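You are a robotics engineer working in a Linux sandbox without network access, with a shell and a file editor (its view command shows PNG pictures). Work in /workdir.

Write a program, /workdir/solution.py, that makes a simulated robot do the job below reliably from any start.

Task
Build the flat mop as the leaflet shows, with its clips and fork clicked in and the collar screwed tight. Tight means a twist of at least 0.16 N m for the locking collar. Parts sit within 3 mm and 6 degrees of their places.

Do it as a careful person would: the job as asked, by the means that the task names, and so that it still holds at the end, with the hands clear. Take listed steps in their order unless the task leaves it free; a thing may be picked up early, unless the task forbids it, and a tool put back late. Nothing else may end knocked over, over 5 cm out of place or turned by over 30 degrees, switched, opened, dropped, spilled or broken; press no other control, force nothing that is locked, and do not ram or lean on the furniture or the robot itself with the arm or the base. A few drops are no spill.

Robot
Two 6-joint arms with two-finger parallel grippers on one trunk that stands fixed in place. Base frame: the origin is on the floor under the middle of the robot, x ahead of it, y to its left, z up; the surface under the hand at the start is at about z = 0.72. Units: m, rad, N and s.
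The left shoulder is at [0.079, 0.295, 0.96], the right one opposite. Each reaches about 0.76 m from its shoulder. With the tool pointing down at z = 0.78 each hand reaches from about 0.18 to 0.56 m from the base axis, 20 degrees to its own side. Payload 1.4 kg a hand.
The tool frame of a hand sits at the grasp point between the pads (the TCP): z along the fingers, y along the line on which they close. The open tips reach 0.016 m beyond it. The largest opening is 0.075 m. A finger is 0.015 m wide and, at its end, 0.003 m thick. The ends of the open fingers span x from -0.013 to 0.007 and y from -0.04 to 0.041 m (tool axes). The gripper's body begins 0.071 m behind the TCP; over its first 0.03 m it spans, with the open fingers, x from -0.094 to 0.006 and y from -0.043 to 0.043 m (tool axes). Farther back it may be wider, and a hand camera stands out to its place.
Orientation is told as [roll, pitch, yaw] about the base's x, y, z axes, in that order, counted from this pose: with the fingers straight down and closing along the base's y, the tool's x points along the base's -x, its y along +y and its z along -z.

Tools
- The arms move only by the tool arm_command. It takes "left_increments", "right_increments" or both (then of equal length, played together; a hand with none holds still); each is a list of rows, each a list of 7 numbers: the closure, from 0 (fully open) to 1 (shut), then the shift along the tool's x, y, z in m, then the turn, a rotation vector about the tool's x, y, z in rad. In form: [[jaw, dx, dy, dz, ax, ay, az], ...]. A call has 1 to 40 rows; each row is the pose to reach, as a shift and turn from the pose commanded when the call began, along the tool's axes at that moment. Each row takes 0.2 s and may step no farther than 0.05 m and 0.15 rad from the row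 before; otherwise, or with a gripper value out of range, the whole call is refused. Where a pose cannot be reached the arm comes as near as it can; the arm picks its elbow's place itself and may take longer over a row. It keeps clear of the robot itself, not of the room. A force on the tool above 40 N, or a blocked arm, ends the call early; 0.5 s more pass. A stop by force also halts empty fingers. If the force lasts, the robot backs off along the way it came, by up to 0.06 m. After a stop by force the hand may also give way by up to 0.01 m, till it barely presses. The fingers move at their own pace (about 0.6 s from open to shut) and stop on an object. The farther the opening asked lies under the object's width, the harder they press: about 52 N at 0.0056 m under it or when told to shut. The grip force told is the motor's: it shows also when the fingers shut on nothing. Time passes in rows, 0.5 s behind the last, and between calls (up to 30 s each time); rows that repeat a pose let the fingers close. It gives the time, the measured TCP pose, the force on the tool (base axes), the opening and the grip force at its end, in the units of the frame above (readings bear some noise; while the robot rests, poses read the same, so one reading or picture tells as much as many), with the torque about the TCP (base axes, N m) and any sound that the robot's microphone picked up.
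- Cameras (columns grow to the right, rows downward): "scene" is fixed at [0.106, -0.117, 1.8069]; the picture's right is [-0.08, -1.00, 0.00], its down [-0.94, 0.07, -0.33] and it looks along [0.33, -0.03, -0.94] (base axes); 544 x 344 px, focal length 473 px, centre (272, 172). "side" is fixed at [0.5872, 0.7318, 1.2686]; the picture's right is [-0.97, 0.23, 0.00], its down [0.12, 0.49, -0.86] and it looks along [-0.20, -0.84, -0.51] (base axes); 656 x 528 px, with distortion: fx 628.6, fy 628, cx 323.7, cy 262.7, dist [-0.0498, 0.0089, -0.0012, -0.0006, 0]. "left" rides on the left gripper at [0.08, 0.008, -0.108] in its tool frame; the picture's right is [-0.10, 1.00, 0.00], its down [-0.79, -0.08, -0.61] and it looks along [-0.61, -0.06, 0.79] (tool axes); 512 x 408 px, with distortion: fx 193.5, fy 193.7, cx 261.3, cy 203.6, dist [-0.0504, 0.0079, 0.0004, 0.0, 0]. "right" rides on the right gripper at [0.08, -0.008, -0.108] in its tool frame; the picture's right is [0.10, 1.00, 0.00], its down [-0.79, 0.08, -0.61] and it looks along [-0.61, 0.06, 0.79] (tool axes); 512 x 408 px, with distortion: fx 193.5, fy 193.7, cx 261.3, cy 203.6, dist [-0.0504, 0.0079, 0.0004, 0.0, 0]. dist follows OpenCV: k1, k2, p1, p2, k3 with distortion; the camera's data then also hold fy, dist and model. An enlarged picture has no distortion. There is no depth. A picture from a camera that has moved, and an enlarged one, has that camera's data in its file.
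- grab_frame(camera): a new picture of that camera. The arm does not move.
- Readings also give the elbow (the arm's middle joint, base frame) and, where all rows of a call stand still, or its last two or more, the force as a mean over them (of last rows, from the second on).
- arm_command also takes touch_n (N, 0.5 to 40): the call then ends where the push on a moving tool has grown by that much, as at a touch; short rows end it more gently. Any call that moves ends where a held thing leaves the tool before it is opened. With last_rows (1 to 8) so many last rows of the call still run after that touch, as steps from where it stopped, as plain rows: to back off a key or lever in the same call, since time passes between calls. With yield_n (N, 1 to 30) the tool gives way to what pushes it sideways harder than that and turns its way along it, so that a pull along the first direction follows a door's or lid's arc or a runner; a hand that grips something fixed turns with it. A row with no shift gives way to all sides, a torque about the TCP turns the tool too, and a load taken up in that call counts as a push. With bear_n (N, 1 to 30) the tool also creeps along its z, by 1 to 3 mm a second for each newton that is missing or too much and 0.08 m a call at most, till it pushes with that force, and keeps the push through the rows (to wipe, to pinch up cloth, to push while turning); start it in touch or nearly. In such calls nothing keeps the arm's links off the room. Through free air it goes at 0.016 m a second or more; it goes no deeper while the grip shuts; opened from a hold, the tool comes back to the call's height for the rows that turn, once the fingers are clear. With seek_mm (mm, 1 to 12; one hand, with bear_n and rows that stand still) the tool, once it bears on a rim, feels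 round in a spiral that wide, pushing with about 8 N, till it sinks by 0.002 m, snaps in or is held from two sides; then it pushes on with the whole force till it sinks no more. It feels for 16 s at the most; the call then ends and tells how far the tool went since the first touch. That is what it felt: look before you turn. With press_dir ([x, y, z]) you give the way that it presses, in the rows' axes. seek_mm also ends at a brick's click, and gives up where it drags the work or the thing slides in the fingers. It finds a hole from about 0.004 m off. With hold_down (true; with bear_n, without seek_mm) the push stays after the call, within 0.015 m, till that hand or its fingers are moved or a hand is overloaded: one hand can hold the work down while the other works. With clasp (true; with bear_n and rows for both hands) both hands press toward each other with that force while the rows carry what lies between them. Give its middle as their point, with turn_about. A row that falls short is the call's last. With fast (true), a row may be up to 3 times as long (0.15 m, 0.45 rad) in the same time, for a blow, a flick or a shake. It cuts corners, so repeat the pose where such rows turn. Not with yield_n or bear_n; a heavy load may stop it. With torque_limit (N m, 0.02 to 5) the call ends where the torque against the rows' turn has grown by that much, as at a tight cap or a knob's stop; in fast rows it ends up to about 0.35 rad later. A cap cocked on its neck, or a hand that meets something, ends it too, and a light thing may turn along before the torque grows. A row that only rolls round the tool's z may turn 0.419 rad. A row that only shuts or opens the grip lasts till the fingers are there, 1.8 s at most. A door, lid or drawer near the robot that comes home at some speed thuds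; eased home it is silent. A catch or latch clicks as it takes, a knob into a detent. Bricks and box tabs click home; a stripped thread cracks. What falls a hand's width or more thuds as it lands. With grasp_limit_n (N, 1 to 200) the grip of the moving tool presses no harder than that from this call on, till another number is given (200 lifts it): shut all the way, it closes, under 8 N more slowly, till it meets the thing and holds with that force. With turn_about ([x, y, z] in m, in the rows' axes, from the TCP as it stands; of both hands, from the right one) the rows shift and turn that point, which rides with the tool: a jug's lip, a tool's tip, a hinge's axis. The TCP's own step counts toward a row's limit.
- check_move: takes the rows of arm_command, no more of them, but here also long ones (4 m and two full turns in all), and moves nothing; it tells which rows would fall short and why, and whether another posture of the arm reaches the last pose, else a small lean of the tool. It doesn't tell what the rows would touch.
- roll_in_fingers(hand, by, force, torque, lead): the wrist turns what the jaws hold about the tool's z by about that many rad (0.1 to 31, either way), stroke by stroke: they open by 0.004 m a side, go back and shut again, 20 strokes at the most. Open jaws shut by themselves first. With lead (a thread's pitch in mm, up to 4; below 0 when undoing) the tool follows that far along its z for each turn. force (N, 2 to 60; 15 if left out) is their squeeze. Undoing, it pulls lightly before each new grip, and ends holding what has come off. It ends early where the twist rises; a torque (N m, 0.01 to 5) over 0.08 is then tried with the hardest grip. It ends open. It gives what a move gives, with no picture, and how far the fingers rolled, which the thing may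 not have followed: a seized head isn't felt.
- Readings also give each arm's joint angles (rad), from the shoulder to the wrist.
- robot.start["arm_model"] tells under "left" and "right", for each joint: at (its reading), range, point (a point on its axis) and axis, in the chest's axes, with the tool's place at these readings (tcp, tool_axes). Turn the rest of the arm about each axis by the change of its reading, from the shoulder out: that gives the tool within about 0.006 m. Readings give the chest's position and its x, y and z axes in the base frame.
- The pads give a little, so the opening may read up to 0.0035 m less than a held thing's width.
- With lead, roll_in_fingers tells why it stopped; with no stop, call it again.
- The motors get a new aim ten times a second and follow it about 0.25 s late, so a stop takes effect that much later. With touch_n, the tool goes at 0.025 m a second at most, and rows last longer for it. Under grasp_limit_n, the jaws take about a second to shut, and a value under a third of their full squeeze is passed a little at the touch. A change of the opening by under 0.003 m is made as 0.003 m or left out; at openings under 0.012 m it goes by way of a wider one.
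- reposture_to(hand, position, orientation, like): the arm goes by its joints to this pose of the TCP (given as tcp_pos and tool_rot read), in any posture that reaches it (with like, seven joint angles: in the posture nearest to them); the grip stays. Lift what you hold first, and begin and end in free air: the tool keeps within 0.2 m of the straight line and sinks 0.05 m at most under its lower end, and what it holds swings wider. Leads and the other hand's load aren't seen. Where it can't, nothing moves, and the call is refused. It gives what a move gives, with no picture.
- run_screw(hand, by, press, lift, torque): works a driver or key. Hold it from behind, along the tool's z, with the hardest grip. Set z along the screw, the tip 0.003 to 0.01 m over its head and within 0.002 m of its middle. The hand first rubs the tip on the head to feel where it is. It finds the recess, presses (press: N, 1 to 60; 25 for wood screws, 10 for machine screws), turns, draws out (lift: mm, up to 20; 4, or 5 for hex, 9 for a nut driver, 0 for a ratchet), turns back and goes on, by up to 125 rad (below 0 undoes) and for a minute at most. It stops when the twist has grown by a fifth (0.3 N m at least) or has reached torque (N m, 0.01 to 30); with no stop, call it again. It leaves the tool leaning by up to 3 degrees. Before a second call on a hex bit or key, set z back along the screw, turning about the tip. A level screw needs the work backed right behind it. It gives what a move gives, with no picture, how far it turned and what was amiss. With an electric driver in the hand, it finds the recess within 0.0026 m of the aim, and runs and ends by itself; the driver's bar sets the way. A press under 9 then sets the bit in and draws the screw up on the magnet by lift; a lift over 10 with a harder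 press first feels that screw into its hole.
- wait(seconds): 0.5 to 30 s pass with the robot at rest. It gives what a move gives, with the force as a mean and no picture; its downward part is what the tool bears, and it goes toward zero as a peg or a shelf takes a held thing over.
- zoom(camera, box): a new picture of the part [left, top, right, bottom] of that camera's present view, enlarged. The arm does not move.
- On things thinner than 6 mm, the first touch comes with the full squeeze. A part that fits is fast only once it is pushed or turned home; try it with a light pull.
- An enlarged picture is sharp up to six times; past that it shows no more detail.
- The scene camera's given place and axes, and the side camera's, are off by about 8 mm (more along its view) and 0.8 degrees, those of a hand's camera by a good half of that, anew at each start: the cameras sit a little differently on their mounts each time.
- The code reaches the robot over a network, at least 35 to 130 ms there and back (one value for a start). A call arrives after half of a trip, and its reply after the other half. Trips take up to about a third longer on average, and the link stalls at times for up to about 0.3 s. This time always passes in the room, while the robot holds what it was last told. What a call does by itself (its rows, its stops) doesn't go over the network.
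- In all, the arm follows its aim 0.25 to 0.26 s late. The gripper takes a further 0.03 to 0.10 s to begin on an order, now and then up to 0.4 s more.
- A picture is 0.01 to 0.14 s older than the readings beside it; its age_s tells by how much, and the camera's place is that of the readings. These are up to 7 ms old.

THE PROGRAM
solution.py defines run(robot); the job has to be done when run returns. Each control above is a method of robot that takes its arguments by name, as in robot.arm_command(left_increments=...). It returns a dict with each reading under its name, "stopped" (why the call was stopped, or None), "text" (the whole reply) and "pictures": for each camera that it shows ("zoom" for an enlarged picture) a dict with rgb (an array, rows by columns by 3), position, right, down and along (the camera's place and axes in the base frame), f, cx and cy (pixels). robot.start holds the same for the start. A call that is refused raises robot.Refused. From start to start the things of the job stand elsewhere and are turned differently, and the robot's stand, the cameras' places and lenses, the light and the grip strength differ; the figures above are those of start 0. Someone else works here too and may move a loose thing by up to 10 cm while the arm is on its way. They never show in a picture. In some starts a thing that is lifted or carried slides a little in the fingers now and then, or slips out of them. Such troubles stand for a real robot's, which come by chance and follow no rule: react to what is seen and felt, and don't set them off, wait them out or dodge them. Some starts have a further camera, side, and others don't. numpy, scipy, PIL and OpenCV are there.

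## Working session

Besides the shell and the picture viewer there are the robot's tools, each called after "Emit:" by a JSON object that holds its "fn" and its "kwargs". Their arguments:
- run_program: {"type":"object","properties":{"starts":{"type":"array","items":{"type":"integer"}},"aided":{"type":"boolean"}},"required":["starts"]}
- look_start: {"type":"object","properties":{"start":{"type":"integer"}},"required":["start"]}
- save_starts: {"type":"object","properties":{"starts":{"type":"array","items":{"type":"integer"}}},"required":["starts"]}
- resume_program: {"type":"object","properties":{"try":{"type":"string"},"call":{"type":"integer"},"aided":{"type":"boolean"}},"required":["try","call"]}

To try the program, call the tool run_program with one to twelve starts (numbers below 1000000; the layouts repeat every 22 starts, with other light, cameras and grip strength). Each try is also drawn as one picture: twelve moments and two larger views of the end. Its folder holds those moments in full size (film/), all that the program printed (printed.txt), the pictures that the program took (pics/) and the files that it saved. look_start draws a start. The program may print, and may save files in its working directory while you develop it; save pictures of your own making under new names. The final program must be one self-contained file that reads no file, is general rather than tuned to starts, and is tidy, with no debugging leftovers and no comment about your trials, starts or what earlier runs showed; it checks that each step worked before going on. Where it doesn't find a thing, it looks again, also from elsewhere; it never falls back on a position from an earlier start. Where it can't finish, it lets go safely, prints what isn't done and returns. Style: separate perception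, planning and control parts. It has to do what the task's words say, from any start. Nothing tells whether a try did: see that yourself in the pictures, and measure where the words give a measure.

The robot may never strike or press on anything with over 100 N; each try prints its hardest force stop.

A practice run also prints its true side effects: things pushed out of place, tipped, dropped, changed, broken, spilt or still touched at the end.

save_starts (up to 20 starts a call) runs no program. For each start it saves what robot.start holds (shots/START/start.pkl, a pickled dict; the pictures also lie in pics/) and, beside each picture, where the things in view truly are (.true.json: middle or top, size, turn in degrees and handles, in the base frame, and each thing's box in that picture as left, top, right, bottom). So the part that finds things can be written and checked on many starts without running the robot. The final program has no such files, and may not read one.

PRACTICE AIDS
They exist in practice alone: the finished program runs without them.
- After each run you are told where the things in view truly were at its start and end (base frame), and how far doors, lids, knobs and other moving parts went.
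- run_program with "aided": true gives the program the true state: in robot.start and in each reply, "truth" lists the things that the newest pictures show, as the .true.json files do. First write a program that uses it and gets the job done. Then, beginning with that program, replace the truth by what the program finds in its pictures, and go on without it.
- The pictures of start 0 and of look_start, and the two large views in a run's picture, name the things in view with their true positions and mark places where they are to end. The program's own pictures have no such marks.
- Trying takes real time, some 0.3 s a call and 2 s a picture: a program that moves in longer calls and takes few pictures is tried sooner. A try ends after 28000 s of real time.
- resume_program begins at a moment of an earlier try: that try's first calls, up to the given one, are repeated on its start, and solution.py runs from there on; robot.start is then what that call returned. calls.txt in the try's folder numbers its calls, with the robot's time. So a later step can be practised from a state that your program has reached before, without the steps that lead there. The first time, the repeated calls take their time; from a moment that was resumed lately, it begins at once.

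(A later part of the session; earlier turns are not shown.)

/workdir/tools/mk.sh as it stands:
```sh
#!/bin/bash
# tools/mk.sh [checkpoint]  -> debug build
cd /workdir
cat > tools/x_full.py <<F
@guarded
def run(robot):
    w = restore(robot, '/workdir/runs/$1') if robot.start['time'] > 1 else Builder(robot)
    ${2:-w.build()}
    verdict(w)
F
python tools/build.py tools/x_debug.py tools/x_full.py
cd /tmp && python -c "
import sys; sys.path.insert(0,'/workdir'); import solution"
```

Emit:
{"fn": "run_program", "kwargs": {"starts": [88,89,90,91,92,93,94,95,96,97], "aided": false}}

```text
start 88: the program ran to its end; ended at 1484 s after 896 calls; force stops 0; side effects: none; picture: runs/065_start88/film.png
truly, at the start (base frame, m): mop plate middle [0.462, -0.093, 0.729], turned -89.0 degrees; handle socket middle [0.645, -0.103, 0.759], turned 95.0 degrees; pivot pin middle [0.448, 0.175, 0.728], turned 70.0 degrees; handle tube middle [0.508, -0.328, 0.834], turned -101.0 degrees; cloth clip middle [0.404, 0.083, 0.73], turned 164.0 degrees; cloth clip middle [0.634, -0.046, 0.73], turned 58.0 degrees; cloth clip middle [0.571, 0.072, 0.73], turned -161.0 degrees; cloth clip middle [0.392, 0.265, 0.73], turned -153.0 degrees; swivel fork middle [0.546, 0.167, 0.736], turned -36.0 degrees; locking collar middle [0.511, -0.432, 0.733], turned 143.0 degrees; handle stand middle [0.508, -0.328, 0.745], turned -101.0 degrees; brown card box lid flap middle [0.533, 0.325, 0.721], turned to 0.0 degrees (shut 90.0, open 0.0); brown card box right lid wing middle [0.432, 0.421, 0.721], turned to 0.0 degrees (shut 90.0, open 0.0); brown card box lid middle [0.533, 0.424, 0.721], turned to 0.0 degrees (shut 90.0, open 0.0); brown card box right back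 ear middle [0.422, 0.528, 0.721], turned to 0.0 degrees (shut 90.0, open 0.0); brown card box left lid wing middle [0.634, 0.421, 0.721], turned to 0.0 degrees (shut 90.0, open 0.0)
truly, at the end (base frame, m): mop plate middle [0.458, -0.091, 0.729], turned -91.0 degrees; handle socket middle [0.458, -0.091, 0.783], turned 87.0 degrees; pivot pin middle [0.458, -0.102, 0.762], turned -90.0 degrees; handle tube middle [0.458, -0.091, 0.888], turned 154.0 degrees; cloth clip middle [0.436, 0.004, 0.739], turned -123.0 degrees; cloth clip middle [0.48, -0.186, 0.739], turned 75.0 degrees; cloth clip middle [0.482, 0.004, 0.739], turned -143.0 degrees; cloth clip middle [0.434, -0.186, 0.739], turned -61.0 degrees; swivel fork middle [0.458, -0.091, 0.751], turned 90.0 degrees; locking collar middle [0.458, -0.091, 0.817], turned -179.0 degrees; brown card box right lid wing middle [0.432, 0.421, 0.721], turned to 0.0 degrees (shut 90.0, open 0.0); handle stand middle [0.508, -0.328, 0.745], turned -101.0 degrees; brown card box right back ear middle [0.422, 0.528, 0.721], turned to 0.0 degrees (shut 90.0, open 0.0); brown card box lid flap middle [0.533, 0.325, 0.721], turned to 0.0 degrees (shut 90.0, open 0.0); brown card box lid middle [0.533, 0.424, 0.721], turned to 0.0 degrees (shut 90.0, open 0.0); brown card box right side middle [0.422, 0.637, 0.721], turned to 0.0 degrees (shut 90.0, open 0.0)
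truly, parts that move: brown card box lid flap turns from 90 (shut) to 0 (open) degrees: 0 at the start, 0 to 0 on the way, 0 at the end; brown card box right lid wing turns from 90 (shut) to 0 (open) degrees: 0 at the start, 0 to 0 on the way, 0 at the end; brown card box lid turns from 90 (shut) to 0 (open) degrees: 0 at the start, 0 to 0 on the way, 0 at the end; brown card box right back ear turns from 90 (shut) to 0 (open) degrees: 0 at the start, 0 to 0 on the way, 0 at the end; brown card box left lid wing turns from 90 (shut) to 0 (open) degrees: 0 at the start, 0 to 0 on the way, 0 at the end; brown card box right side turns from 90 (shut) to 0 (open) degrees: 0 at the start, 0 to 0 on the way, 0 at the end; brown card box back wall turns from 90 (shut) to 0 (open) degrees: -0 at the start, -0 to -0 on the way, -0 at the end; brown card box left back ear turns from 90 (shut) to 0 (open) degrees: 0 at the start, 0 to 0 on the way, 0 at the end
The clip has clicked in.
The clip has clicked in.
The clip has clicked in.
The clip has clicked in.
The fork has clicked in.
The socket is on.
The pin is on.
The tube is on.
The collar is on.
The collar has taken a twist of 0.25 N m.
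Done.

start 89: the program ran to its end; ended at 1566 s after 896 calls; force stops 0; side effects: none; picture: runs/065_start89/film.png
truly, at the start (base frame, m): mop plate middle [0.397, 0.024, 0.729], turned 4.0 degrees; handle socket middle [0.461, -0.096, 0.759], turned -173.0 degrees; pivot pin middle [0.461, -0.404, 0.728], turned -160.0 degrees; handle tube middle [0.426, -0.32, 0.834], turned -110.0 degrees; cloth clip middle [0.517, -0.094, 0.73], turned -105.0 degrees; cloth clip middle [0.4, 0.238, 0.73], turned 35.0 degrees; cloth clip middle [0.58, -0.03, 0.73], turned 121.0 degrees; cloth clip middle [0.587, -0.136, 0.73], turned 141.0 degrees; swivel fork middle [0.578, 0.166, 0.736], turned 140.0 degrees; locking collar middle [0.562, -0.285, 0.733], turned -62.0 degrees; handle stand middle [0.426, -0.32, 0.745], turned -110.0 degrees
truly, at the end (base frame, m): mop plate middle [0.396, 0.024, 0.729], turned 3.0 degrees; handle socket middle [0.396, 0.024, 0.783], turned -179.0 degrees; pivot pin middle [0.407, 0.025, 0.762], turned 4.0 degrees; handle tube middle [0.396, 0.024, 0.888], turned 117.0 degrees; cloth clip middle [0.3, 0.042, 0.739], turned -33.0 degrees; cloth clip middle [0.489, 0.053, 0.739], turned -89.0 degrees; cloth clip middle [0.492, 0.007, 0.739], turned 122.0 degrees; cloth clip middle [0.302, -0.004, 0.739], turned -98.0 degrees; swivel fork middle [0.396, 0.024, 0.751], turned 4.0 degrees; locking collar middle [0.396, 0.024, 0.817], turned -39.0 degrees; handle stand middle [0.426, -0.32, 0.745], turned -110.0 degrees; brown card box right lid wing middle [0.432, 0.421, 0.721], turned to 0.0 degrees (shut 90.0, open 0.0); brown card box right back ear middle [0.422, 0.528, 0.721], turned to 0.0 degrees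 (shut 90.0, open 0.0); brown card box lid flap middle [0.533, 0.325, 0.721], turned to 0.0 degrees (shut 90.0, open 0.0); brown card box lid middle [0.533, 0.424, 0.721], turned to 0.0 degrees (shut 90.0, open 0.0); brown card box right side middle [0.422, 0.637, 0.721], turned to 0.0 degrees (shut 90.0, open 0.0)
truly, parts that move: brown card box right lid wing turns from 90 (shut) to 0 (open) degrees: 0 at the start, 0 to 0 on the way, 0 at the end; brown card box right back ear turns from 90 (shut) to 0 (open) degrees: 0 at the start, 0 to 0 on the way, 0 at the end; brown card box lid flap turns from 90 (shut) to 0 (open) degrees: 0 at the start, 0 to 0 on the way, 0 at the end; brown card box lid turns from 90 (shut) to 0 (open) degrees: 0 at the start, 0 to 0 on the way, 0 at the end; brown card box left lid wing turns from 90 (shut) to 0 (open) degrees: 0 at the start, 0 to 0 on the way, 0 at the end; brown card box right side turns from 90 (shut) to 0 (open) degrees: 0 at the start, 0 to 0 on the way, 0 at the end; brown card box back wall turns from 90 (shut) to 0 (open) degrees: -0 at the start, -0 to -0 on the way, -0 at the end
The clip has clicked in.
The clip has clicked in.
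The clip has clicked in.
The clip has clicked in.
The fork has clicked in.
The socket is on.
The pin is on.
The tube is on.
The collar is on.
The collar has taken a twist of 0.25 N m.
Done.

start 90: the program ran to its end; ended at 1443 s after 892 calls; force stops 0; side effects: none; picture: runs/065_start90/film.png
truly, at the start (base frame, m): mop plate middle [0.344, -0.077, 0.729], turned 164.0 degrees; handle socket middle [0.305, -0.205, 0.759], turned -100.0 degrees; pivot pin middle [0.41, 0.112, 0.728], turned -94.0 degrees; handle tube middle [0.563, -0.331, 0.834], turned -55.0 degrees; cloth clip middle [0.443, 0.187, 0.73], turned 107.0 degrees; cloth clip middle [0.54, -0.062, 0.73], turned -99.0 degrees; cloth clip middle [0.506, 0.059, 0.73], turned -36.0 degrees; cloth clip middle [0.643, 0.147, 0.73], turned -79.0 degrees; swivel fork middle [0.727, 0.165, 0.736], turned 65.0 degrees; locking collar middle [0.342, -0.33, 0.733], turned -22.0 degrees; brown card box lid flap middle [0.533, 0.325, 0.721], turned to 0.0 degrees (shut 90.0, open 0.0); brown card box right lid wing middle [0.432, 0.421, 0.721], turned to 0.0 degrees (shut 90.0, open 0.0); brown card box lid middle [0.533, 0.424, 0.721], turned to 0.0 degrees (shut 90.0, open 0.0); brown card box right back ear middle [0.422, 0.528, 0.721], turned to 0.0 degrees (shut 90.0, open 0.0); brown card box left lid wing middle [0.634, 0.421, 0.721], turned to 0.0 degrees (shut 90.0, open 0.0)
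truly, at the end (base frame, m): mop plate middle [0.341, -0.078, 0.729], turned 164.0 degrees; handle socket middle [0.341, -0.078, 0.783], turned -19.0 degrees; pivot pin middle [0.352, -0.081, 0.762], turned -16.0 degrees; handle tube middle [0.341, -0.078, 0.888], turned -26.0 degrees; cloth clip middle [0.244, -0.074, 0.739], turned -7.0 degrees; cloth clip middle [0.439, -0.082, 0.739], turned -125.0 degrees; cloth clip middle [0.256, -0.03, 0.739], turned 117.0 degrees; cloth clip middle [0.426, -0.127, 0.739], turned -88.0 degrees; swivel fork middle [0.341, -0.078, 0.751], turned -16.0 degrees; locking collar middle [0.341, -0.078, 0.817], turned 30.0 degrees; brown card box right lid wing middle [0.432, 0.421, 0.721], turned to 0.0 degrees (shut 90.0, open 0.0); brown card box right back ear middle [0.422, 0.528, 0.721], turned to 0.0 degrees (shut 90.0, open 0.0); brown card box lid flap middle [0.533, 0.325, 0.721], turned to 0.0 degrees (shut 90.0, open 0.0); brown card box lid middle [0.533, 0.424, 0.721], turned to 0.0 degrees (shut 90.0, open 0.0); handle stand middle [0.559, -0.332, 0.745], turned -55.0 degrees; brown card box right side middle [0.422, 0.637, 0.721], turned to 0.0 degrees (shut 90.0, open 0.0)
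truly, parts that move: brown card box lid flap turns from 90 (shut) to 0 (open) degrees: 0 at the start, 0 to 0 on the way, 0 at the end; brown card box right lid wing turns from 90 (shut) to 0 (open) degrees: 0 at the start, 0 to 0 on the way, 0 at the end; brown card box lid turns from 90 (shut) to 0 (open) degrees: 0 at the start, 0 to 0 on the way, 0 at the end; brown card box right back ear turns from 90 (shut) to 0 (open) degrees: 0 at the start, 0 to 0 on the way, 0 at the end; brown card box left lid wing turns from 90 (shut) to 0 (open) degrees: 0 at the start, 0 to 0 on the way, 0 at the end; brown card box back wall turns from 90 (shut) to 0 (open) degrees: -0 at the start, -0 to -0 on the way, -0 at the end; brown card box left back ear turns from 90 (shut) to 0 (open) degrees: 0 at the start, 0 to 0 on the way, 0 at the end; brown card box right side turns from 90 (shut) to 0 (open) degrees: 0 at the start, 0 to 0 on the way, 0 at the end
The clip has clicked in.
The clip has clicked in.
The clip has clicked in.
The clip has clicked in.
The fork has clicked in.
The socket is on.
The pin is on.
The tube is on.
The collar is on.
The collar has taken a twist of 0.25 N m.
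Done.

start 91: the program ran to its end; ended at 1362 s after 827 calls; force stops 0; side effects: none; picture: runs/065_start91/film.png
truly, at the start (base frame, m): mop plate middle [0.403, -0.062, 0.729], turned 23.0 degrees; handle socket middle [0.653, -0.113, 0.759], turned -150.0 degrees; pivot pin middle [0.33, -0.218, 0.728], turned 58.0 degrees; handle tube middle [0.451, -0.297, 0.834], turned -61.0 degrees; cloth clip middle [0.364, 0.097, 0.73], turned 165.0 degrees; cloth clip middle [0.349, 0.241, 0.73], turned -179.0 degrees; cloth clip middle [0.501, 0.12, 0.73], turned 24.0 degrees; cloth clip middle [0.586, 0.044, 0.73], turned -141.0 degrees; swivel fork middle [0.517, 0.207, 0.736], turned -153.0 degrees; locking collar middle [0.637, -0.04, 0.733], turned -137.0 degrees; handle stand middle [0.451, -0.297, 0.745], turned -61.0 degrees; brown card box lid flap middle [0.533, 0.375, 0.721], turned to 0.0 degrees (shut 90.0, open 0.0); brown card box right lid wing middle [0.432, 0.471, 0.721], turned to 0.0 degrees (shut 90.0, open 0.0); brown card box lid middle [0.533, 0.474, 0.721], turned to 0.0 degrees (shut 90.0, open 0.0)
truly, at the end (base frame, m): mop plate middle [0.403, -0.063, 0.729], turned 22.0 degrees; handle socket middle [0.403, -0.063, 0.783], turned -161.0 degrees; pivot pin middle [0.414, -0.059, 0.762], turned 22.0 degrees; handle tube middle [0.403, -0.064, 0.888], turned 109.0 degrees; cloth clip middle [0.5, -0.049, 0.739], turned 142.0 degrees; cloth clip middle [0.324, -0.121, 0.739], turned 33.0 degrees; cloth clip middle [0.307, -0.078, 0.739], turned -44.0 degrees; cloth clip middle [0.483, -0.007, 0.738], turned -100.0 degrees; swivel fork middle [0.403, -0.063, 0.751], turned -158.0 degrees; locking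 collar middle [0.403, -0.063, 0.817], turned 154.0 degrees; handle stand middle [0.451, -0.297, 0.745], turned -61.0 degrees; brown card box right lid wing middle [0.432, 0.471, 0.721], turned to 0.0 degrees (shut 90.0, open 0.0); brown card box right back ear middle [0.422, 0.578, 0.721], turned to 0.0 degrees (shut 90.0, open 0.0); brown card box lid flap middle [0.533, 0.375, 0.721], turned to 0.0 degrees (shut 90.0, open 0.0); brown card box lid middle [0.533, 0.474, 0.721], turned to 0.0 degrees (shut 90.0, open 0.0)
truly, parts that move: brown card box lid flap turns from 90 (shut) to 0 (open) degrees: 0 at the start, 0 to 0 on the way, 0 at the end; brown card box right lid wing turns from 90 (shut) to 0 (open) degrees: 0 at the start, 0 to 0 on the way, 0 at the end; brown card box lid turns from 90 (shut) to 0 (open) degrees: 0 at the start, 0 to 0 on the way, 0 at the end; brown card box right back ear turns from 90 (shut) to 0 (open) degrees: 0 at the start, 0 to 0 on the way, 0 at the end; brown card box left lid wing turns from 90 (shut) to 0 (open) degrees: 0 at the start, 0 to 0 on the way, 0 at the end; brown card box back wall turns from 90 (shut) to 0 (open) degrees: -0 at the start, -0 to -0 on the way, -0 at the end
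The clip has clicked in.
The clip has clicked in.
The clip has clicked in.
The clip has clicked in.
The fork has clicked in.
The socket is on.
The pin is on.
The tube is on.
The collar is on.
The collar has taken a twist of 0.23 N m.
Done.

start 92: the program ran to its end; ended at 1622 s after 988 calls; force stops 0; side effects: none; picture: runs/065_start92/film.png
truly, at the start (base frame, m): mop plate middle [0.327, -0.039, 0.729], turned 84.0 degrees; handle socket middle [0.417, -0.226, 0.759], turned -175.0 degrees; pivot pin middle [0.534, -0.099, 0.728], turned -76.0 degrees; handle tube middle [0.57, -0.392, 0.834], turned -75.0 degrees; cloth clip middle [0.567, -0.214, 0.73], turned -41.0 degrees; cloth clip middle [0.364, 0.199, 0.73], turned 118.0 degrees; cloth clip middle [0.68, 0.001, 0.73], turned -25.0 degrees; cloth clip middle [0.599, -0.056, 0.73], turned 176.0 degrees; swivel fork middle [0.487, -0.194, 0.736], turned 62.0 degrees; locking collar middle [0.575, -0.298, 0.733], turned -55.0 degrees; handle stand middle [0.57, -0.392, 0.745], turned -75.0 degrees; brown card box lid flap middle [0.533, 0.275, 0.721], turned to 0.0 degrees (shut 90.0, open 0.0); leaflet middle [0.735, -0.418, 0.853], turned -88.0 degrees; brown card box right lid wing middle [0.432, 0.371, 0.721], turned to 0.0 degrees (shut 90.0, open 0.0)
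truly, at the end (base frame, m): mop plate middle [0.326, -0.041, 0.729], turned 83.0 degrees; handle socket middle [0.326, -0.041, 0.783], turned 80.0 degrees; pivot pin middle [0.327, -0.03, 0.762], turned 83.0 degrees; handle tube middle [0.326, -0.041, 0.888], turned 112.0 degrees; cloth clip middle [0.314, 0.056, 0.739], turned -168.0 degrees; cloth clip middle [0.337, -0.138, 0.739], turned -91.0 degrees; cloth clip middle [0.292, -0.133, 0.739], turned 39.0 degrees; cloth clip middle [0.36, 0.05, 0.739], turned -120.0 degrees; swivel fork middle [0.326, -0.041, 0.751], turned 83.0 degrees; locking collar middle [0.326, -0.041, 0.817], turned 133.0 degrees; brown card box right lid wing middle [0.432, 0.371, 0.721], turned to 0.0 degrees (shut 90.0, open 0.0); brown card box right back ear middle [0.422, 0.478, 0.721], turned to 0.0 degrees (shut 90.0, open 0.0); brown card box right side middle [0.422, 0.587, 0.721], turned to 0.0 degrees (shut 90.0, open 0.0); brown card box lid middle [0.533, 0.374, 0.721], turned to 0.0 degrees (shut 90.0, open 0.0); brown card box lid flap middle [0.533, 0.275, 0.721], turned to 0.0 degrees (shut 90.0, open 0.0); handle stand middle [0.57, -0.392, 0.745], turned -75.0 degrees
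truly, parts that move: brown card box lid flap turns from 90 (shut) to 0 (open) degrees: 0 at the start, 0 to 0 on the way, 0 at the end; brown card box right lid wing turns from 90 (shut) to 0 (open) degrees: 0 at the start, 0 to 0 on the way, 0 at the end; brown card box right back ear turns from 90 (shut) to 0 (open) degrees: 0 at the start, 0 to 0 on the way, 0 at the end; brown card box lid turns from 90 (shut) to 0 (open) degrees: 0 at the start, 0 to 0 on the way, 0 at the end; brown card box right side turns from 90 (shut) to 0 (open) degrees: 0 at the start, 0 to 0 on the way, 0 at the end; brown card box back wall turns from 90 (shut) to 0 (open) degrees: -0 at the start, -0 to -0 on the way, -0 at the end; brown card box left lid wing turns from 90 (shut) to 0 (open) degrees: 0 at the start, 0 to 0 on the way, 0 at the end
The clip has clicked in.
The clip has clicked in.
The clip has clicked in.
The clip has clicked in.
The fork has clicked in.
The socket is on.
The pin is on.
The tube is on.
Trouble: the collar has slid too far in the fingers.
The collar is on.
The collar has taken a twist of 0.23 N m.
Done.

start 93: the program ran to its end; ended at 1378 s after 837 calls; force stops 0; side effects: none; picture: runs/065_start93/film.png
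truly, at the start (base frame, m): mop plate middle [0.41, -0.107, 0.729], turned -168.0 degrees; handle socket middle [0.645, -0.304, 0.759], turned -56.0 degrees; pivot pin middle [0.613, -0.089, 0.728], turned -143.0 degrees; handle tube middle [0.481, -0.281, 0.834], turned -56.0 degrees; cloth clip middle [0.5, 0.135, 0.73], turned -147.0 degrees; cloth clip middle [0.541, 0.057, 0.73], turned 12.0 degrees; cloth clip middle [0.621, 0.057, 0.73], turned -107.0 degrees; cloth clip middle [0.575, 0.197, 0.73], turned -5.0 degrees; swivel fork middle [0.367, 0.061, 0.736], turned 71.0 degrees; locking collar middle [0.305, -0.239, 0.733], turned -25.0 degrees; handle stand middle [0.481, -0.281, 0.745], turned -56.0 degrees; brown card box lid flap middle [0.533, 0.375, 0.721], turned to 0.0 degrees (shut 90.0, open 0.0); brown card box right lid wing middle [0.432, 0.471, 0.721], turned to 0.0 degrees (shut 90.0, open 0.0); brown card box lid middle [0.533, 0.474, 0.721], turned to 0.0 degrees (shut 90.0, open 0.0)
truly, at the end (base frame, m): mop plate middle [0.41, -0.111, 0.729], turned -168.0 degrees; handle socket middle [0.409, -0.111, 0.783], turned 10.0 degrees; pivot pin middle [0.421, -0.108, 0.762], turned 12.0 degrees; handle tube middle [0.409, -0.111, 0.888], turned 170.0 degrees; cloth clip middle [0.498, -0.069, 0.739], turned 54.0 degrees; cloth clip middle [0.321, -0.153, 0.739], turned -18.0 degrees; cloth clip middle [0.312, -0.108, 0.739], turned -159.0 degrees; cloth clip middle [0.507, -0.114, 0.739], turned 144.0 degrees; swivel fork middle [0.41, -0.111, 0.751], turned 12.0 degrees; locking collar middle [0.409, -0.111, 0.817], turned -87.0 degrees; brown card box right lid wing middle [0.432, 0.471, 0.721], turned to 0.0 degrees (shut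 90.0, open 0.0); handle stand middle [0.481, -0.281, 0.745], turned -56.0 degrees; brown card box right back ear middle [0.422, 0.578, 0.721], turned to 0.0 degrees (shut 90.0, open 0.0); brown card box lid flap middle [0.533, 0.375, 0.721], turned to 0.0 degrees (shut 90.0, open 0.0); brown card box lid middle [0.533, 0.474, 0.721], turned to 0.0 degrees (shut 90.0, open 0.0)
truly, parts that move: brown card box lid flap turns from 90 (shut) to 0 (open) degrees: 0 at the start, 0 to 0 on the way, 0 at the end; brown card box right lid wing turns from 90 (shut) to 0 (open) degrees: 0 at the start, 0 to 0 on the way, 0 at the end; brown card box lid turns from 90 (shut) to 0 (open) degrees: 0 at the start, 0 to 0 on the way, 0 at the end; brown card box right back ear turns from 90 (shut) to 0 (open) degrees: 0 at the start, 0 to 0 on the way, 0 at the end; brown card box left lid wing turns from 90 (shut) to 0 (open) degrees: 0 at the start, 0 to 0 on the way, 0 at the end; brown card box back wall turns from 90 (shut) to 0 (open) degrees: -0 at the start, -0 to -0 on the way, -0 at the end; brown card box left back ear turns from 90 (shut) to 0 (open) degrees: 0 at the start, 0 to 0 on the way, 0 at the end
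The clip has clicked in.
The clip has clicked in.
The clip has clicked in.
The clip has clicked in.
The fork has clicked in.
The socket is on.
The pin is on.
The tube is on.
The collar is on.
The collar has taken a twist of 0.24 N m.
Done.

start 94: the program ran to its end; ended at 1507 s after 908 calls; force stops 0; side effects: none; picture: runs/065_start94/film.png
truly, at the start (base frame, m): mop plate middle [0.381, -0.115, 0.729], turned 94.0 degrees; handle socket middle [0.628, -0.184, 0.759], turned 112.0 degrees; pivot pin middle [0.631, -0.264, 0.728], turned 134.0 degrees; handle tube middle [0.573, -0.366, 0.834], turned -100.0 degrees; cloth clip middle [0.566, 0.207, 0.73], turned 59.0 degrees; cloth clip middle [0.406, 0.22, 0.73], turned -93.0 degrees; cloth clip middle [0.542, 0.095, 0.73], turned 176.0 degrees; cloth clip middle [0.479, -0.163, 0.73], turned -109.0 degrees; swivel fork middle [0.373, 0.114, 0.736], turned 57.0 degrees; locking collar middle [0.404, -0.406, 0.733], turned 50.0 degrees; handle stand middle [0.573, -0.366, 0.745], turned -100.0 degrees; brown card box right lid wing middle [0.432, 0.371, 0.721], turned to 0.0 degrees (shut 90.0, open 0.0); brown card box lid flap middle [0.533, 0.275, 0.721], turned to 0.0 degrees (shut 90.0, open 0.0); brown card box lid middle [0.533, 0.374, 0.721], turned to 0.0 degrees (shut 90.0, open 0.0); brown card box right back ear middle [0.422, 0.478, 0.721], turned to 0.0 degrees (shut 90.0, open 0.0)
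truly, at the end (base frame, m): mop plate middle [0.381, -0.117, 0.729], turned 92.0 degrees; handle socket middle [0.381, -0.117, 0.783], turned 87.0 degrees; pivot pin middle [0.381, -0.128, 0.762], turned -90.0 degrees; handle tube middle [0.381, -0.116, 0.888], turned -77.0 degrees; cloth clip middle [0.361, -0.212, 0.739], turned 78.0 degrees; cloth clip middle [0.407, -0.211, 0.739], turned -63.0 degrees; cloth clip middle [0.354, -0.022, 0.739], turned 122.0 degrees; cloth clip middle [0.4, -0.021, 0.739], turned -67.0 degrees; swivel fork middle [0.381, -0.117, 0.751], turned 90.0 degrees; locking collar middle [0.381, -0.117, 0.817], turned -38.0 degrees; brown card box right lid wing middle [0.432, 0.371, 0.721], turned to 0.0 degrees (shut 90.0, open 0.0); brown card box right back ear middle [0.422, 0.478, 0.721], turned to 0.0 degrees (shut 90.0, open 0.0); brown card box right side middle [0.422, 0.587, 0.721], turned to 0.0 degrees (shut 90.0, open 0.0); brown card box lid middle [0.533, 0.374, 0.721], turned to 0.0 degrees (shut 90.0, open 0.0); brown card box lid flap middle [0.533, 0.275, 0.721], turned to 0.0 degrees (shut 90.0, open 0.0); handle stand middle [0.571, -0.366, 0.745], turned -100.0 degrees
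truly, parts that move: brown card box right lid wing turns from 90 (shut) to 0 (open) degrees: 0 at the start, 0 to 0 on the way, 0 at the end; brown card box lid flap turns from 90 (shut) to 0 (open) degrees: 0 at the start, 0 to 0 on the way, 0 at the end; brown card box lid turns from 90 (shut) to 0 (open) degrees: 0 at the start, 0 to 0 on the way, 0 at the end; brown card box right back ear turns from 90 (shut) to 0 (open) degrees: 0 at the start, 0 to 0 on the way, 0 at the end; brown card box right side turns from 90 (shut) to 0 (open) degrees: 0 at the start, 0 to 0 on the way, 0 at the end; brown card box back wall turns from 90 (shut) to 0 (open) degrees: -0 at the start, -0 to -0 on the way, -0 at the end; brown card box left lid wing turns from 90 (shut) to 0 (open) degrees: 0 at the start, 0 to 0 on the way, 0 at the end; brown card box left back ear turns from 90 (shut) to 0 (open) degrees: 0 at the start, 0 to 0 on the way, 0 at the end
The clip has clicked in.
The clip has clicked in.
The clip has clicked in.
The clip has clicked in.
The fork has clicked in.
The socket is on.
The pin is on.
The tube is on.
The collar is on.
The collar has taken a twist of 0.25 N m.
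Done.

start 95: the program ran to its end; ended at 1830 s after 1121 calls; force stops 0; side effects: none; picture: runs/065_start95/film.png
truly, at the start (base frame, m): mop plate middle [0.409, -0.045, 0.729], turned 0.0 degrees; handle socket middle [0.421, -0.249, 0.759], turned -46.0 degrees; pivot pin middle [0.436, -0.326, 0.728], turned 151.0 degrees; handle tube middle [0.575, -0.222, 0.834], turned -80.0 degrees; cloth clip middle [0.392, 0.312, 0.73], turned 156.0 degrees; cloth clip middle [0.629, 0.001, 0.73], turned 110.0 degrees; cloth clip middle [0.495, 0.203, 0.73], turned -143.0 degrees; cloth clip middle [0.546, 0.108, 0.73], turned 71.0 degrees; swivel fork middle [0.356, 0.185, 0.736], turned 109.0 degrees; locking collar middle [0.477, -0.187, 0.733], turned 83.0 degrees; handle stand middle [0.575, -0.222, 0.745], turned -80.0 degrees
truly, at the end (base frame, m): mop plate middle [0.406, -0.045, 0.729], turned 0.0 degrees; handle socket middle [0.406, -0.045, 0.783], turned 177.0 degrees; pivot pin middle [0.417, -0.045, 0.762], turned 0.0 degrees; handle tube middle [0.406, -0.045, 0.888], turned -47.0 degrees; cloth clip middle [0.501, -0.022, 0.739], turned -73.0 degrees; cloth clip middle [0.501, -0.068, 0.739], turned 160.0 degrees; cloth clip middle [0.311, -0.067, 0.739], turned -167.0 degrees; cloth clip middle [0.311, -0.021, 0.739], turned -130.0 degrees; swivel fork middle [0.406, -0.045, 0.751], turned 0.0 degrees; locking collar middle [0.406, -0.045, 0.817], turned -57.0 degrees; brown card box right lid wing middle [0.482, 0.521, 0.721], turned to 0.0 degrees (shut 90.0, open 0.0)
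truly, parts that move: brown card box right lid wing turns from 90 (shut) to 0 (open) degrees: 0 at the start, 0 to 0 on the way, 0 at the end; brown card box lid flap turns from 90 (shut) to 0 (open) degrees: 0 at the start, 0 to 0 on the way, 0 at the end; brown card box lid turns from 90 (shut) to 0 (open) degrees: 0 at the start, 0 to 0 on the way, 0 at the end; brown card box left lid wing turns from 90 (shut) to 0 (open) degrees: 0 at the start, 0 to 0 on the way, 0 at the end; brown card box right back ear turns from 90 (shut) to 0 (open) degrees: 0 at the start, 0 to 0 on the way, 0 at the end; brown card box back wall turns from 90 (shut) to 0 (open) degrees: -0 at the start, -0 to -0 on the way, -0 at the end
The clip has clicked in.
The clip has clicked in.
Trouble: the fingers missed the clip.
The clip has clicked in.
The clip has clicked in.
The fork has clicked in.
The socket is on.
Trouble: the pin has slid too far in the fingers.
The socket is on.
Trouble: the pin is not seen in the fingers.
The socket is on.
Trouble: the pin is not seen in the fingers.
The socket is on.
The pin is on.
The tube is on.
The collar is on.
The collar has taken a twist of 0.24 N m.
Done.

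start 96: the program ran to its end; ended at 1393 s after 873 calls; force stops 0; side effects: none; picture: runs/065_start96/film.png
truly, at the start (base frame, m): mop plate middle [0.458, -0.11, 0.729], turned -90.0 degrees; handle socket middle [0.581, 0.0, 0.759], turned -130.0 degrees; pivot pin middle [0.658, -0.214, 0.728], turned -69.0 degrees; handle tube middle [0.444, -0.36, 0.834], turned -91.0 degrees; cloth clip middle [0.45, 0.165, 0.73], turned -40.0 degrees; cloth clip middle [0.363, 0.098, 0.73], turned 134.0 degrees; cloth clip middle [0.436, 0.078, 0.73], turned 141.0 degrees; cloth clip middle [0.36, -0.254, 0.73], turned 141.0 degrees; swivel fork middle [0.651, 0.039, 0.736], turned -74.0 degrees; locking collar middle [0.574, -0.237, 0.733], turned 83.0 degrees; brown card box lid flap middle [0.533, 0.275, 0.721], turned to 0.0 degrees (shut 90.0, open 0.0); brown card box right lid wing middle [0.432, 0.371, 0.721], turned to 0.0 degrees (shut 90.0, open 0.0); handle stand middle [0.444, -0.36, 0.745], turned -91.0 degrees; brown card box lid middle [0.533, 0.374, 0.721], turned to 0.0 degrees (shut 90.0, open 0.0); brown card box right back ear middle [0.422, 0.478, 0.721], turned to 0.0 degrees (shut 90.0, open 0.0); brown card box left lid wing middle [0.634, 0.371, 0.721], turned to 0.0 degrees (shut 90.0, open 0.0)
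truly, at the end (base frame, m): mop plate middle [0.456, -0.112, 0.729], turned -90.0 degrees; handle socket middle [0.456, -0.112, 0.783], turned -92.0 degrees; pivot pin middle [0.456, -0.123, 0.762], turned -89.0 degrees; handle tube middle [0.456, -0.112, 0.888], turned -25.0 degrees; cloth clip middle [0.433, -0.017, 0.739], turned 168.0 degrees; cloth clip middle [0.479, -0.207, 0.739], turned 133.0 degrees; cloth clip middle [0.479, -0.017, 0.739], turned 132.0 degrees; cloth clip middle [0.433, -0.207, 0.739], turned 70.0 degrees; swivel fork middle [0.456, -0.112, 0.751], turned 91.0 degrees; locking collar middle [0.456, -0.112, 0.817], turned -120.0 degrees; handle stand middle [0.443, -0.36, 0.745], turned -91.0 degrees; brown card box right lid wing middle [0.432, 0.371, 0.721], turned to 0.0 degrees (shut 90.0, open 0.0); brown card box right back ear middle [0.422, 0.478, 0.721], turned to 0.0 degrees (shut 90.0, open 0.0); brown card box right side middle [0.422, 0.587, 0.721], turned to 0.0 degrees (shut 90.0, open 0.0); brown card box lid middle [0.533, 0.374, 0.721], turned to 0.0 degrees (shut 90.0, open 0.0); brown card box lid flap middle [0.533, 0.275, 0.721], turned to 0.0 degrees (shut 90.0, open 0.0)
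truly, parts that move: brown card box lid flap turns from 90 (shut) to 0 (open) degrees: 0 at the start, 0 to 0 on the way, 0 at the end; brown card box right lid wing turns from 90 (shut) to 0 (open) degrees: 0 at the start, 0 to 0 on the way, 0 at the end; brown card box lid turns from 90 (shut) to 0 (open) degrees: 0 at the start, 0 to 0 on the way, 0 at the end; brown card box right back ear turns from 90 (shut) to 0 (open) degrees: 0 at the start, 0 to 0 on the way, 0 at the end; brown card box left lid wing turns from 90 (shut) to 0 (open) degrees: 0 at the start, 0 to 0 on the way, 0 at the end; brown card box right side turns from 90 (shut) to 0 (open) degrees: 0 at the start, 0 to 0 on the way, 0 at the end; brown card box back wall turns from 90 (shut) to 0 (open) degrees: -0 at the start, -0 to -0 on the way, -0 at the end; brown card box left back ear turns from 90 (shut) to 0 (open) degrees: 0 at the start, 0 to 0 on the way, 0 at the end
The clip has clicked in.
The clip has clicked in.
The clip has clicked in.
The clip has clicked in.
The fork has clicked in.
The socket is on.
The pin is on.
The tube is on.
The collar is on.
The collar has taken a twist of 0.25 N m.
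Done.

start 97: the program ran to its end; ended at 1341 s after 863 calls; force stops 0; side effects: none; picture: runs/065_start97/film.png
truly, at the start (base frame, m): mop plate middle [0.349, -0.416, 0.729], turned -74.0 degrees; handle socket middle [0.531, -0.322, 0.759], turned -126.0 degrees; pivot pin middle [0.479, -0.39, 0.728], turned -84.0 degrees; handle tube middle [0.537, -0.509, 0.834], turned -92.0 degrees; cloth clip middle [0.366, -0.18, 0.73], turned 17.0 degrees; cloth clip middle [0.54, -0.169, 0.73], turned 156.0 degrees; cloth clip middle [0.621, -0.262, 0.73], turned 28.0 degrees; cloth clip middle [0.349, -0.102, 0.73], turned 5.0 degrees; swivel fork middle [0.559, 0.054, 0.736], turned -9.0 degrees; locking collar middle [0.588, -0.41, 0.733], turned 11.0 degrees; handle stand middle [0.537, -0.509, 0.745], turned -92.0 degrees; brown card box lid flap middle [0.533, 0.175, 0.721], turned to 0.0 degrees (shut 90.0, open 0.0); brown card box right lid wing middle [0.432, 0.271, 0.721], turned to 0.0 degrees (shut 90.0, open 0.0); brown card box lid middle [0.533, 0.274, 0.721], turned to 0.0 degrees (shut 90.0, open 0.0)
truly, at the end (base frame, m): mop plate middle [0.318, -0.416, 0.729], turned -80.0 degrees; handle socket middle [0.318, -0.416, 0.783], turned -83.0 degrees; pivot pin middle [0.32, -0.426, 0.762], turned -80.0 degrees; handle tube middle [0.318, -0.415, 0.888], turned 114.0 degrees; cloth clip middle [0.358, -0.505, 0.739], turned -52.0 degrees; cloth clip middle [0.279, -0.326, 0.739], turned -30.0 degrees; cloth clip middle [0.324, -0.318, 0.739], turned -48.0 degrees; cloth clip middle [0.312, -0.513, 0.739], turned -39.0 degrees; swivel fork middle [0.318, -0.416, 0.751], turned -80.0 degrees; locking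 collar middle [0.318, -0.416, 0.817], turned 110.0 degrees; brown card box right back ear middle [0.422, 0.378, 0.721], turned to 0.0 degrees (shut 90.0, open 0.0); brown card box right lid wing middle [0.432, 0.271, 0.721], turned to 0.0 degrees (shut 90.0, open 0.0); brown card box right side middle [0.422, 0.487, 0.721], turned to 0.0 degrees (shut 90.0, open 0.0); brown card box back wall middle [0.533, 0.378, 0.721], turned to -0.0 degrees (shut 90.0, open 0.0); brown card box lid middle [0.533, 0.274, 0.721], turned to 0.0 degrees (shut 90.0, open 0.0); handle stand middle [0.537, -0.508, 0.745], turned -92.0 degrees
truly, parts that move: brown card box lid flap turns from 90 (shut) to 0 (open) degrees: 0 at the start, 0 to 0 on the way, 0 at the end; brown card box right lid wing turns from 90 (shut) to 0 (open) degrees: 0 at the start, 0 to 0 on the way, 0 at the end; brown card box lid turns from 90 (shut) to 0 (open) degrees: 0 at the start, 0 to 0 on the way, 0 at the end; brown card box right back ear turns from 90 (shut) to 0 (open) degrees: 0 at the start, 0 to 0 on the way, 0 at the end; brown card box right side turns from 90 (shut) to 0 (open) degrees: 0 at the start, 0 to 0 on the way, 0 at the end; brown card box back wall turns from 90 (shut) to 0 (open) degrees: -0 at the start, -0 to -0 on the way, -0 at the end; brown card box right front ear turns from 90 (shut) to 0 (open) degrees: -0 at the start, -0 to -0 on the way, -0 at the end; brown card box left lid wing turns from 90 (shut) to 0 (open) degrees: 0 at the start, 0 to 0 on the way, 0 at the end
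The clip has clicked in.
The clip has clicked in.
The clip has clicked in.
The clip has clicked in.
The fork has clicked in.
The socket is on.
The pin is on.
The tube is on.
The collar is on.
The collar has taken a twist of 0.23 N m.
Done.
```

```bash
cd /workdir && ls runs/065_start94 | head -20; ls runs/065_start94/film | head -30; grep -h VERDICT runs/06[0-3]*/log.txt | cut -c1-400 | sed 's/.*VERDICT//' | awk -F'|' '{print $1, "|", $2, "|", $8}' | head -45
```

```text
calls.txt
film
film.png
pics
printed.txt
solution.py
00_0s.png
01_53s.png
02_97s.png
03_161s.png
04_253s.png
05_353s.png
06_544s.png
07_712s.png
08_878s.png
09_1080s.png
10_1263s.png
11_1507s.png
 so [ 0  0 54] y-3 t0  |  pi [11 -1 33] y0 t3  |  fo [ 0  0 22] y-1 t0 
 so [ 0  0 54] y-2 t0  |  pi [-11   0  33] y-1 t3  |  fo [ 0  0 22] y-1 t0 
 so [ 0 -1 54] y-2 t0  |  pi [12  0 33] y0 t2  |  fo [ 0  0 22] y0 t0 
 so [ 0  0 54] y-2 t0  |  pi [10  0 33] y1 t4  |  fo [ 0  0 22] y0 t0 
 so [ 0  0 54] y-1 t0  |  pi [-11  -1  33] y0 t3  |  fo [ 0  0 22] y1 t0 
 so [ 0 -1 54] y-2 t0  |  pi [-11  -1  33] y0 t3  |  fo [ 0  0 22] y1 t0 
 so [ 0  0 54] y-3 t0  |  pi [11  0 33] y0 t2  |  fo [ 0  0 22] y0 t0 
 so [ 0  1 54] y-3 t0  |  pi [11  0 33] y-1 t2  |  fo [ 0  0 22] y0 t0 
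 so [ 0  0 54] y-3 t0  |  pi [12  0 33] y0 t3  |  fo [ 0  0 22] y0 t0 
 so [ 0  0 54] y-3 t0  |  pi [12  0 33] y0 t4  |  fo [ 0  0 22] y0 t0 
 so [ 0  0 54] y-3 t0  |  pi [-11   0  33] y0 t2  |  fo [ 0  0 22] y0 t0 
 so [ 0  0 54] y-2 t0  |  pi [10  0 33] y0 t4  |  fo [ 0  0 22] y0 t0 
 so [ 1  0 54] y0 t0  |  pi [11  1 33] y1 t3  |  fo [ 0  0 22] y0 t0 
 so [ 0  0 54] y-2 t0  |  pi [-11   1  33] y0 t3  |  fo [ 0  0 22] y0 t0 
 so [ 0  0 54] y-3 t0  |  pi [11  0 33] y0 t3  |  fo [ 0  0 22] y0 t0 
 so [ 0  0 54] y-3 t0  |  pi [-12   0  33] y0 t3  |  fo [ 0  0 22] y0 t0 
 so [ 0  0 54] y-3 t0  |  pi [-10  -1  33] y1 t4  |  fo [ 0  0 22] y0 t0 
 so [ 0  1 54] y-4 t0  |  pi [-12   0  33] y0 t3  |  fo [ 1  1 22] y0 t0 
 so [ 0  0 54] y-4 t0  |  pi [-11   1  33] y-1 t2  |  fo [ 0  0 22] y-1 t0 
 so [ 0  1 54] y-3 t0  |  pi [11  1 33] y0 t3  |  fo [ 0  1 22] y0 t0 
 so [ 0  0 54] y-2 t0  |  pi [11 -1 33] y1 t3  |  fo [ 0  0 22] y1 t0 
 so [ 0  0 54] y-2 t0  |  pi [-12   1  33] y0 t3  |  fo [ 0  0 22] y0 t0 
 so [ 0  0 54] y-2 t0  |  pi [11  0 33] y1 t3  |  fo [ 0  0 22] y0 t0 
 so [ 0  0 54] y-2 t0  |  pi [11 -1 33] y0 t3  |  fo [ 0  0 22] y0 t0 
 so [ 0  0 54] y-3 t0  |  pi [-11   0  33] y0 t3  |  fo [ 0  0 22] y0 t0 
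 so [ 0 -1 54] y-4 t0  |  pi [-11   0  33] y-1 t3  |  fo [ 0 -1 22] y-1 t0 
 so [ 0  0 54] y-3 t0  |  pi [12  0 33] y0 t2  |  fo [ 0  0 22] y0 t0 
 so [ 0  0 54] y-2 t0  |  pi [11  0 33] y1 t2  |  fo [ 0  0 22] y1 t0 
 so [ 0  0 54] y-3 t0  |  pi [11  0 33] y0 t3  |  fo [ 0  0 22] y0 t0 
 so [ 0  0 54] y-4 t0  |  pi [10  0 33] y-1 t3  |  fo [ 0  0 22] y-2 t0 
 so [ 0  0 54] y-2 t0  |  pi [-11   0  33] y0 t2  |  fo [ 0  0 22] y0 t0 
 so [ 0  0 54] y-2 t0  |  pi [11  0 33] y0 t2  |  fo [ 0  0 22] y0 t0 
 so [ 0  0 54] y-4 t0  |  pi [11  0 33] y-1 t3  |  fo [ 0  0 22] y0 t0 
 so [ 0  0 54] y-4 t0  |  pi [-11   0  33] y-1 t2  |  fo [ 0  0 22] y-1 t0 
 so [ 0  0 54] y-4 t0  |  pi [11  0 33] y-1 t3  |  fo [ 0  0 22] y-1 t0 
 so [ 1  0 54] y-1 t0  |  pi [-11   0  33] y0 t3  |  fo [ 0  0 22] y0 t0 
 so [ 0 -1 54] y-3 t0  |  pi [-10   0  33] y0 t4  |  fo [ 0  0 22] y0 t0 
 so [ 0  0 54] y-3 t0  |  pi [-12  -1  33] y0 t3  |  fo [ 0  0 22] y0 t0 
 so [ 0  0 54] y-2 t0  |  pi [-11   1  33] y0 t3  |  fo [ 0  0 22] y0 t0 
```

View /workdir/runs/065_start95/film.png

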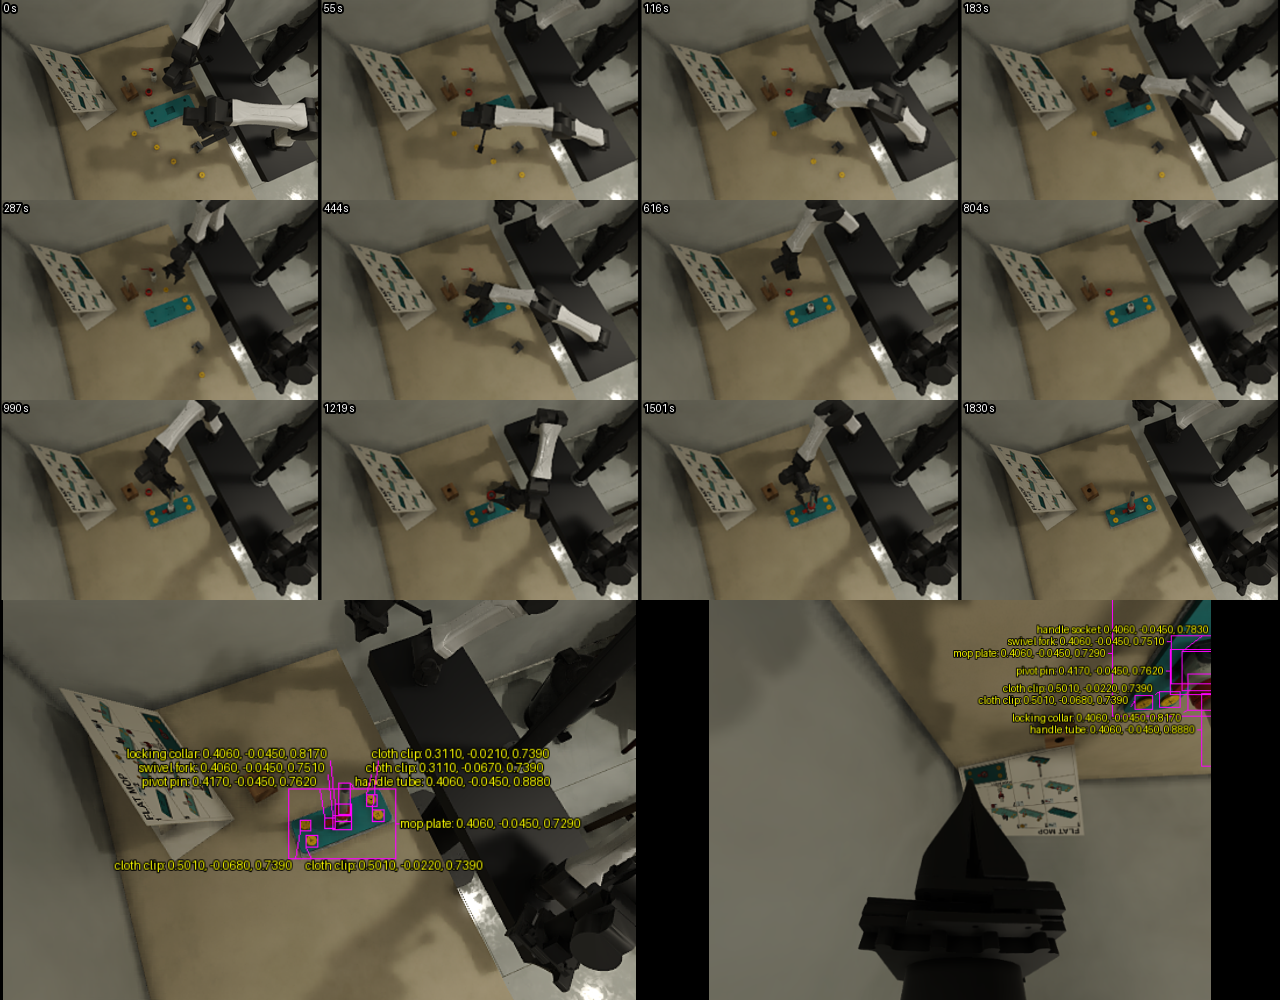

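```bash
cd /workdir && cp solution.py final_065.py && tools/mk.sh && cat runs/065_start95/printed.txt | head -40 && cat src/l_main.py
```

```text
The clip has clicked in.
The clip has clicked in.
Trouble: the fingers missed the clip.
The clip has clicked in.
The clip has clicked in.
The fork has clicked in.
The socket is on.
Trouble: the pin has slid too far in the fingers.
The socket is on.
Trouble: the pin is not seen in the fingers.
The socket is on.
Trouble: the pin is not seen in the fingers.
The socket is on.
The pin is on.
The tube is on.
The collar is on.
The collar has taken a twist of 0.24 N m.
Done.
def note(*a): pass
# =============================================================================
# Control: the whole job
# =============================================================================

MOST_TROUBLES = 10
MISHAPS = Trouble, ValueError, LookupError


class Builder(Fitter):
    """Works through the leaflet's steps, and takes up again what went wrong."""

    def __init__(self, robot):
        super().__init__(robot)
        self.awake = self.tight = self.done = False

    def missing(self):
        """The kinds of the parts that should lie loose."""
        kinds = [step.kind for step in STEPS[len(self.world.built):]]
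        if self.load:
            kinds.remove(self.load.kind)
        return kinds

    @staticmethod
    def purpose(step, kind, T):
        """The step, if a part that lies so is to be taken for it. A socket that has fallen is first stood up."""
        return step if kind is step.kind and (kind is not SOCKET or T[2, 2] > 0.9) else None

    def choose(self, step):
        """The visit that takes the next part for a step, or else one that is in its way; and that part."""
        world = self.world
        things = sorted((thing for thing in world.loose if thing.kind is step.kind), key=lambda thing: -thing.score)
        if not things:
            raise Trouble(f"no {step.kind.name} is in sight")
        fallen = step.kind is not FORK and things[0].pose[2, 2] < 0.7
        for closely, thing in itertools.product((False, True)[int(fallen):], things):
            if closely:
                self.examine(thing)
            if self.purpose(step, SOCKET, thing.pose):
                self.orient(thing)
            with suppress(Trouble):
                return plan_pick(world, self.purpose(step, thing.kind, thing.pose), thing), thing
        other = plan_clearing(world, self.purpose(step, things[0].kind, things[0].pose), things[0])
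        return plan_pick(world, None, other), other

    def bring(self, step):
        """Brings a part to its seat, with as many new grips as that needs."""
        for _ in range(12):
            if self.load is None and not self.pick(*self.choose(step)):
                continue
            visit = plan_place(self.world, self.purpose(step, self.load.kind, self.load.lay), self.load)
            if visit.station.seat is not None:
                checkpoint(self, "holding")
                self.insert(step, visit)
                return self.secure(visit.hand)
            self.put_down(visit)
        raise Trouble(f"the {step.kind.name} does not get to its seat")

    def proceed(self):
        """Does the next thing that is due."""
        if not self.awake:
            self.wake()
            self.awake = True
            self.survey(self.missing())
        elif self.last and not self.last.secured:
            self.secure()
        elif len(self.world.built) < len(STEPS):
            checkpoint(self, f"step {len(self.world.built)}")
            self.bring(STEPS[len(self.world.built)])
        elif not self.tight:
            checkpoint(self, "screw")
            Screwing(self).run()
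            self.tight = True
        else:
            self.review()
            self.park(*HANDS)
            self.done = True
            print("Done." if self.link.latched else "Not done: click the fork in")

    def review(self):
        """Makes sure that the collar has gone down its thread, and makes good what screwing it has worked loose."""
        off = self.inspect(STEP_OF[COLLAR], COLLAR_SEAT)
        if off is None or off[2, 3] > 3.5 * MM:
            self.tight = False
            raise Trouble("the collar is not down")
        checkpoint(self, "review")
        self.refasten()
        self.dress_pin()

    def recover(self):
        """Looks at everything anew. A part that gives trouble twice is put down, to be taken afresh.

        If that is the pin, the socket may be at fault and is fitted anew.
        """
        if not self.holds():
            self.load = None
        if not self.awake:
            return
        self.survey(self.missing(), fallen=True)
        if self.last and self.last.step.kind is SOCKET:
            self.last.secured = False
        if self.load:
            self.load.troubles += 1
            kind = self.load.kind
            if self.load.troubles > 1 and kind is not TUBE:
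                self.put_down(plan_place(self.world, None, self.load))
                if kind is PIN and self.world.built[-1][0] is SOCKET:
                    self.unfit(STEP_OF[SOCKET], np.eye(4))

    def build(self):
        troubles, troubled = [], False
        while not self.done:
            try:
                if troubled:
                    self.recover()
                troubled = False
                self.proceed()
            except MISHAPS as trouble:
                print(f"Trouble: {trouble}.")
                note("TROUBLE", trouble, "" if isinstance(trouble, Trouble) else traceback.format_exc()[-900:])
                checkpoint(self, "trouble")
                troubled = True
                troubles.append(len(self.world.built))
                if troubles.count(troubles[-1]) >= MOST_TROUBLES:
                    return self.give_up()

    def give_up(self):
        """Puts down what a hand holds, parks the arms and tells what is not done."""
        for anywhere in (True, True, False):
            with suppress(*MISHAPS):
                if self.holds():
                    load = self.load
                    back = Visit(load.hand, Station(load.lay, 0.06 * Z), load.lay, load.grasp)
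                    self.put_down(plan_place(self.world, None, load) if anywhere else back)
        for hand in HANDS:
            with suppress(*MISHAPS):
                self.park(hand)
        fitted = len(self.world.built) - bool(self.last and not self.last.secured)
        left = [f"fit the {step.kind.name}" for step in STEPS[fitted:]]
        print("Not done:", ", ".join(left + ["tighten the collar"] * (not self.tight) + ["set the pin square"]))


def run(robot):
    Builder(robot).build()
```

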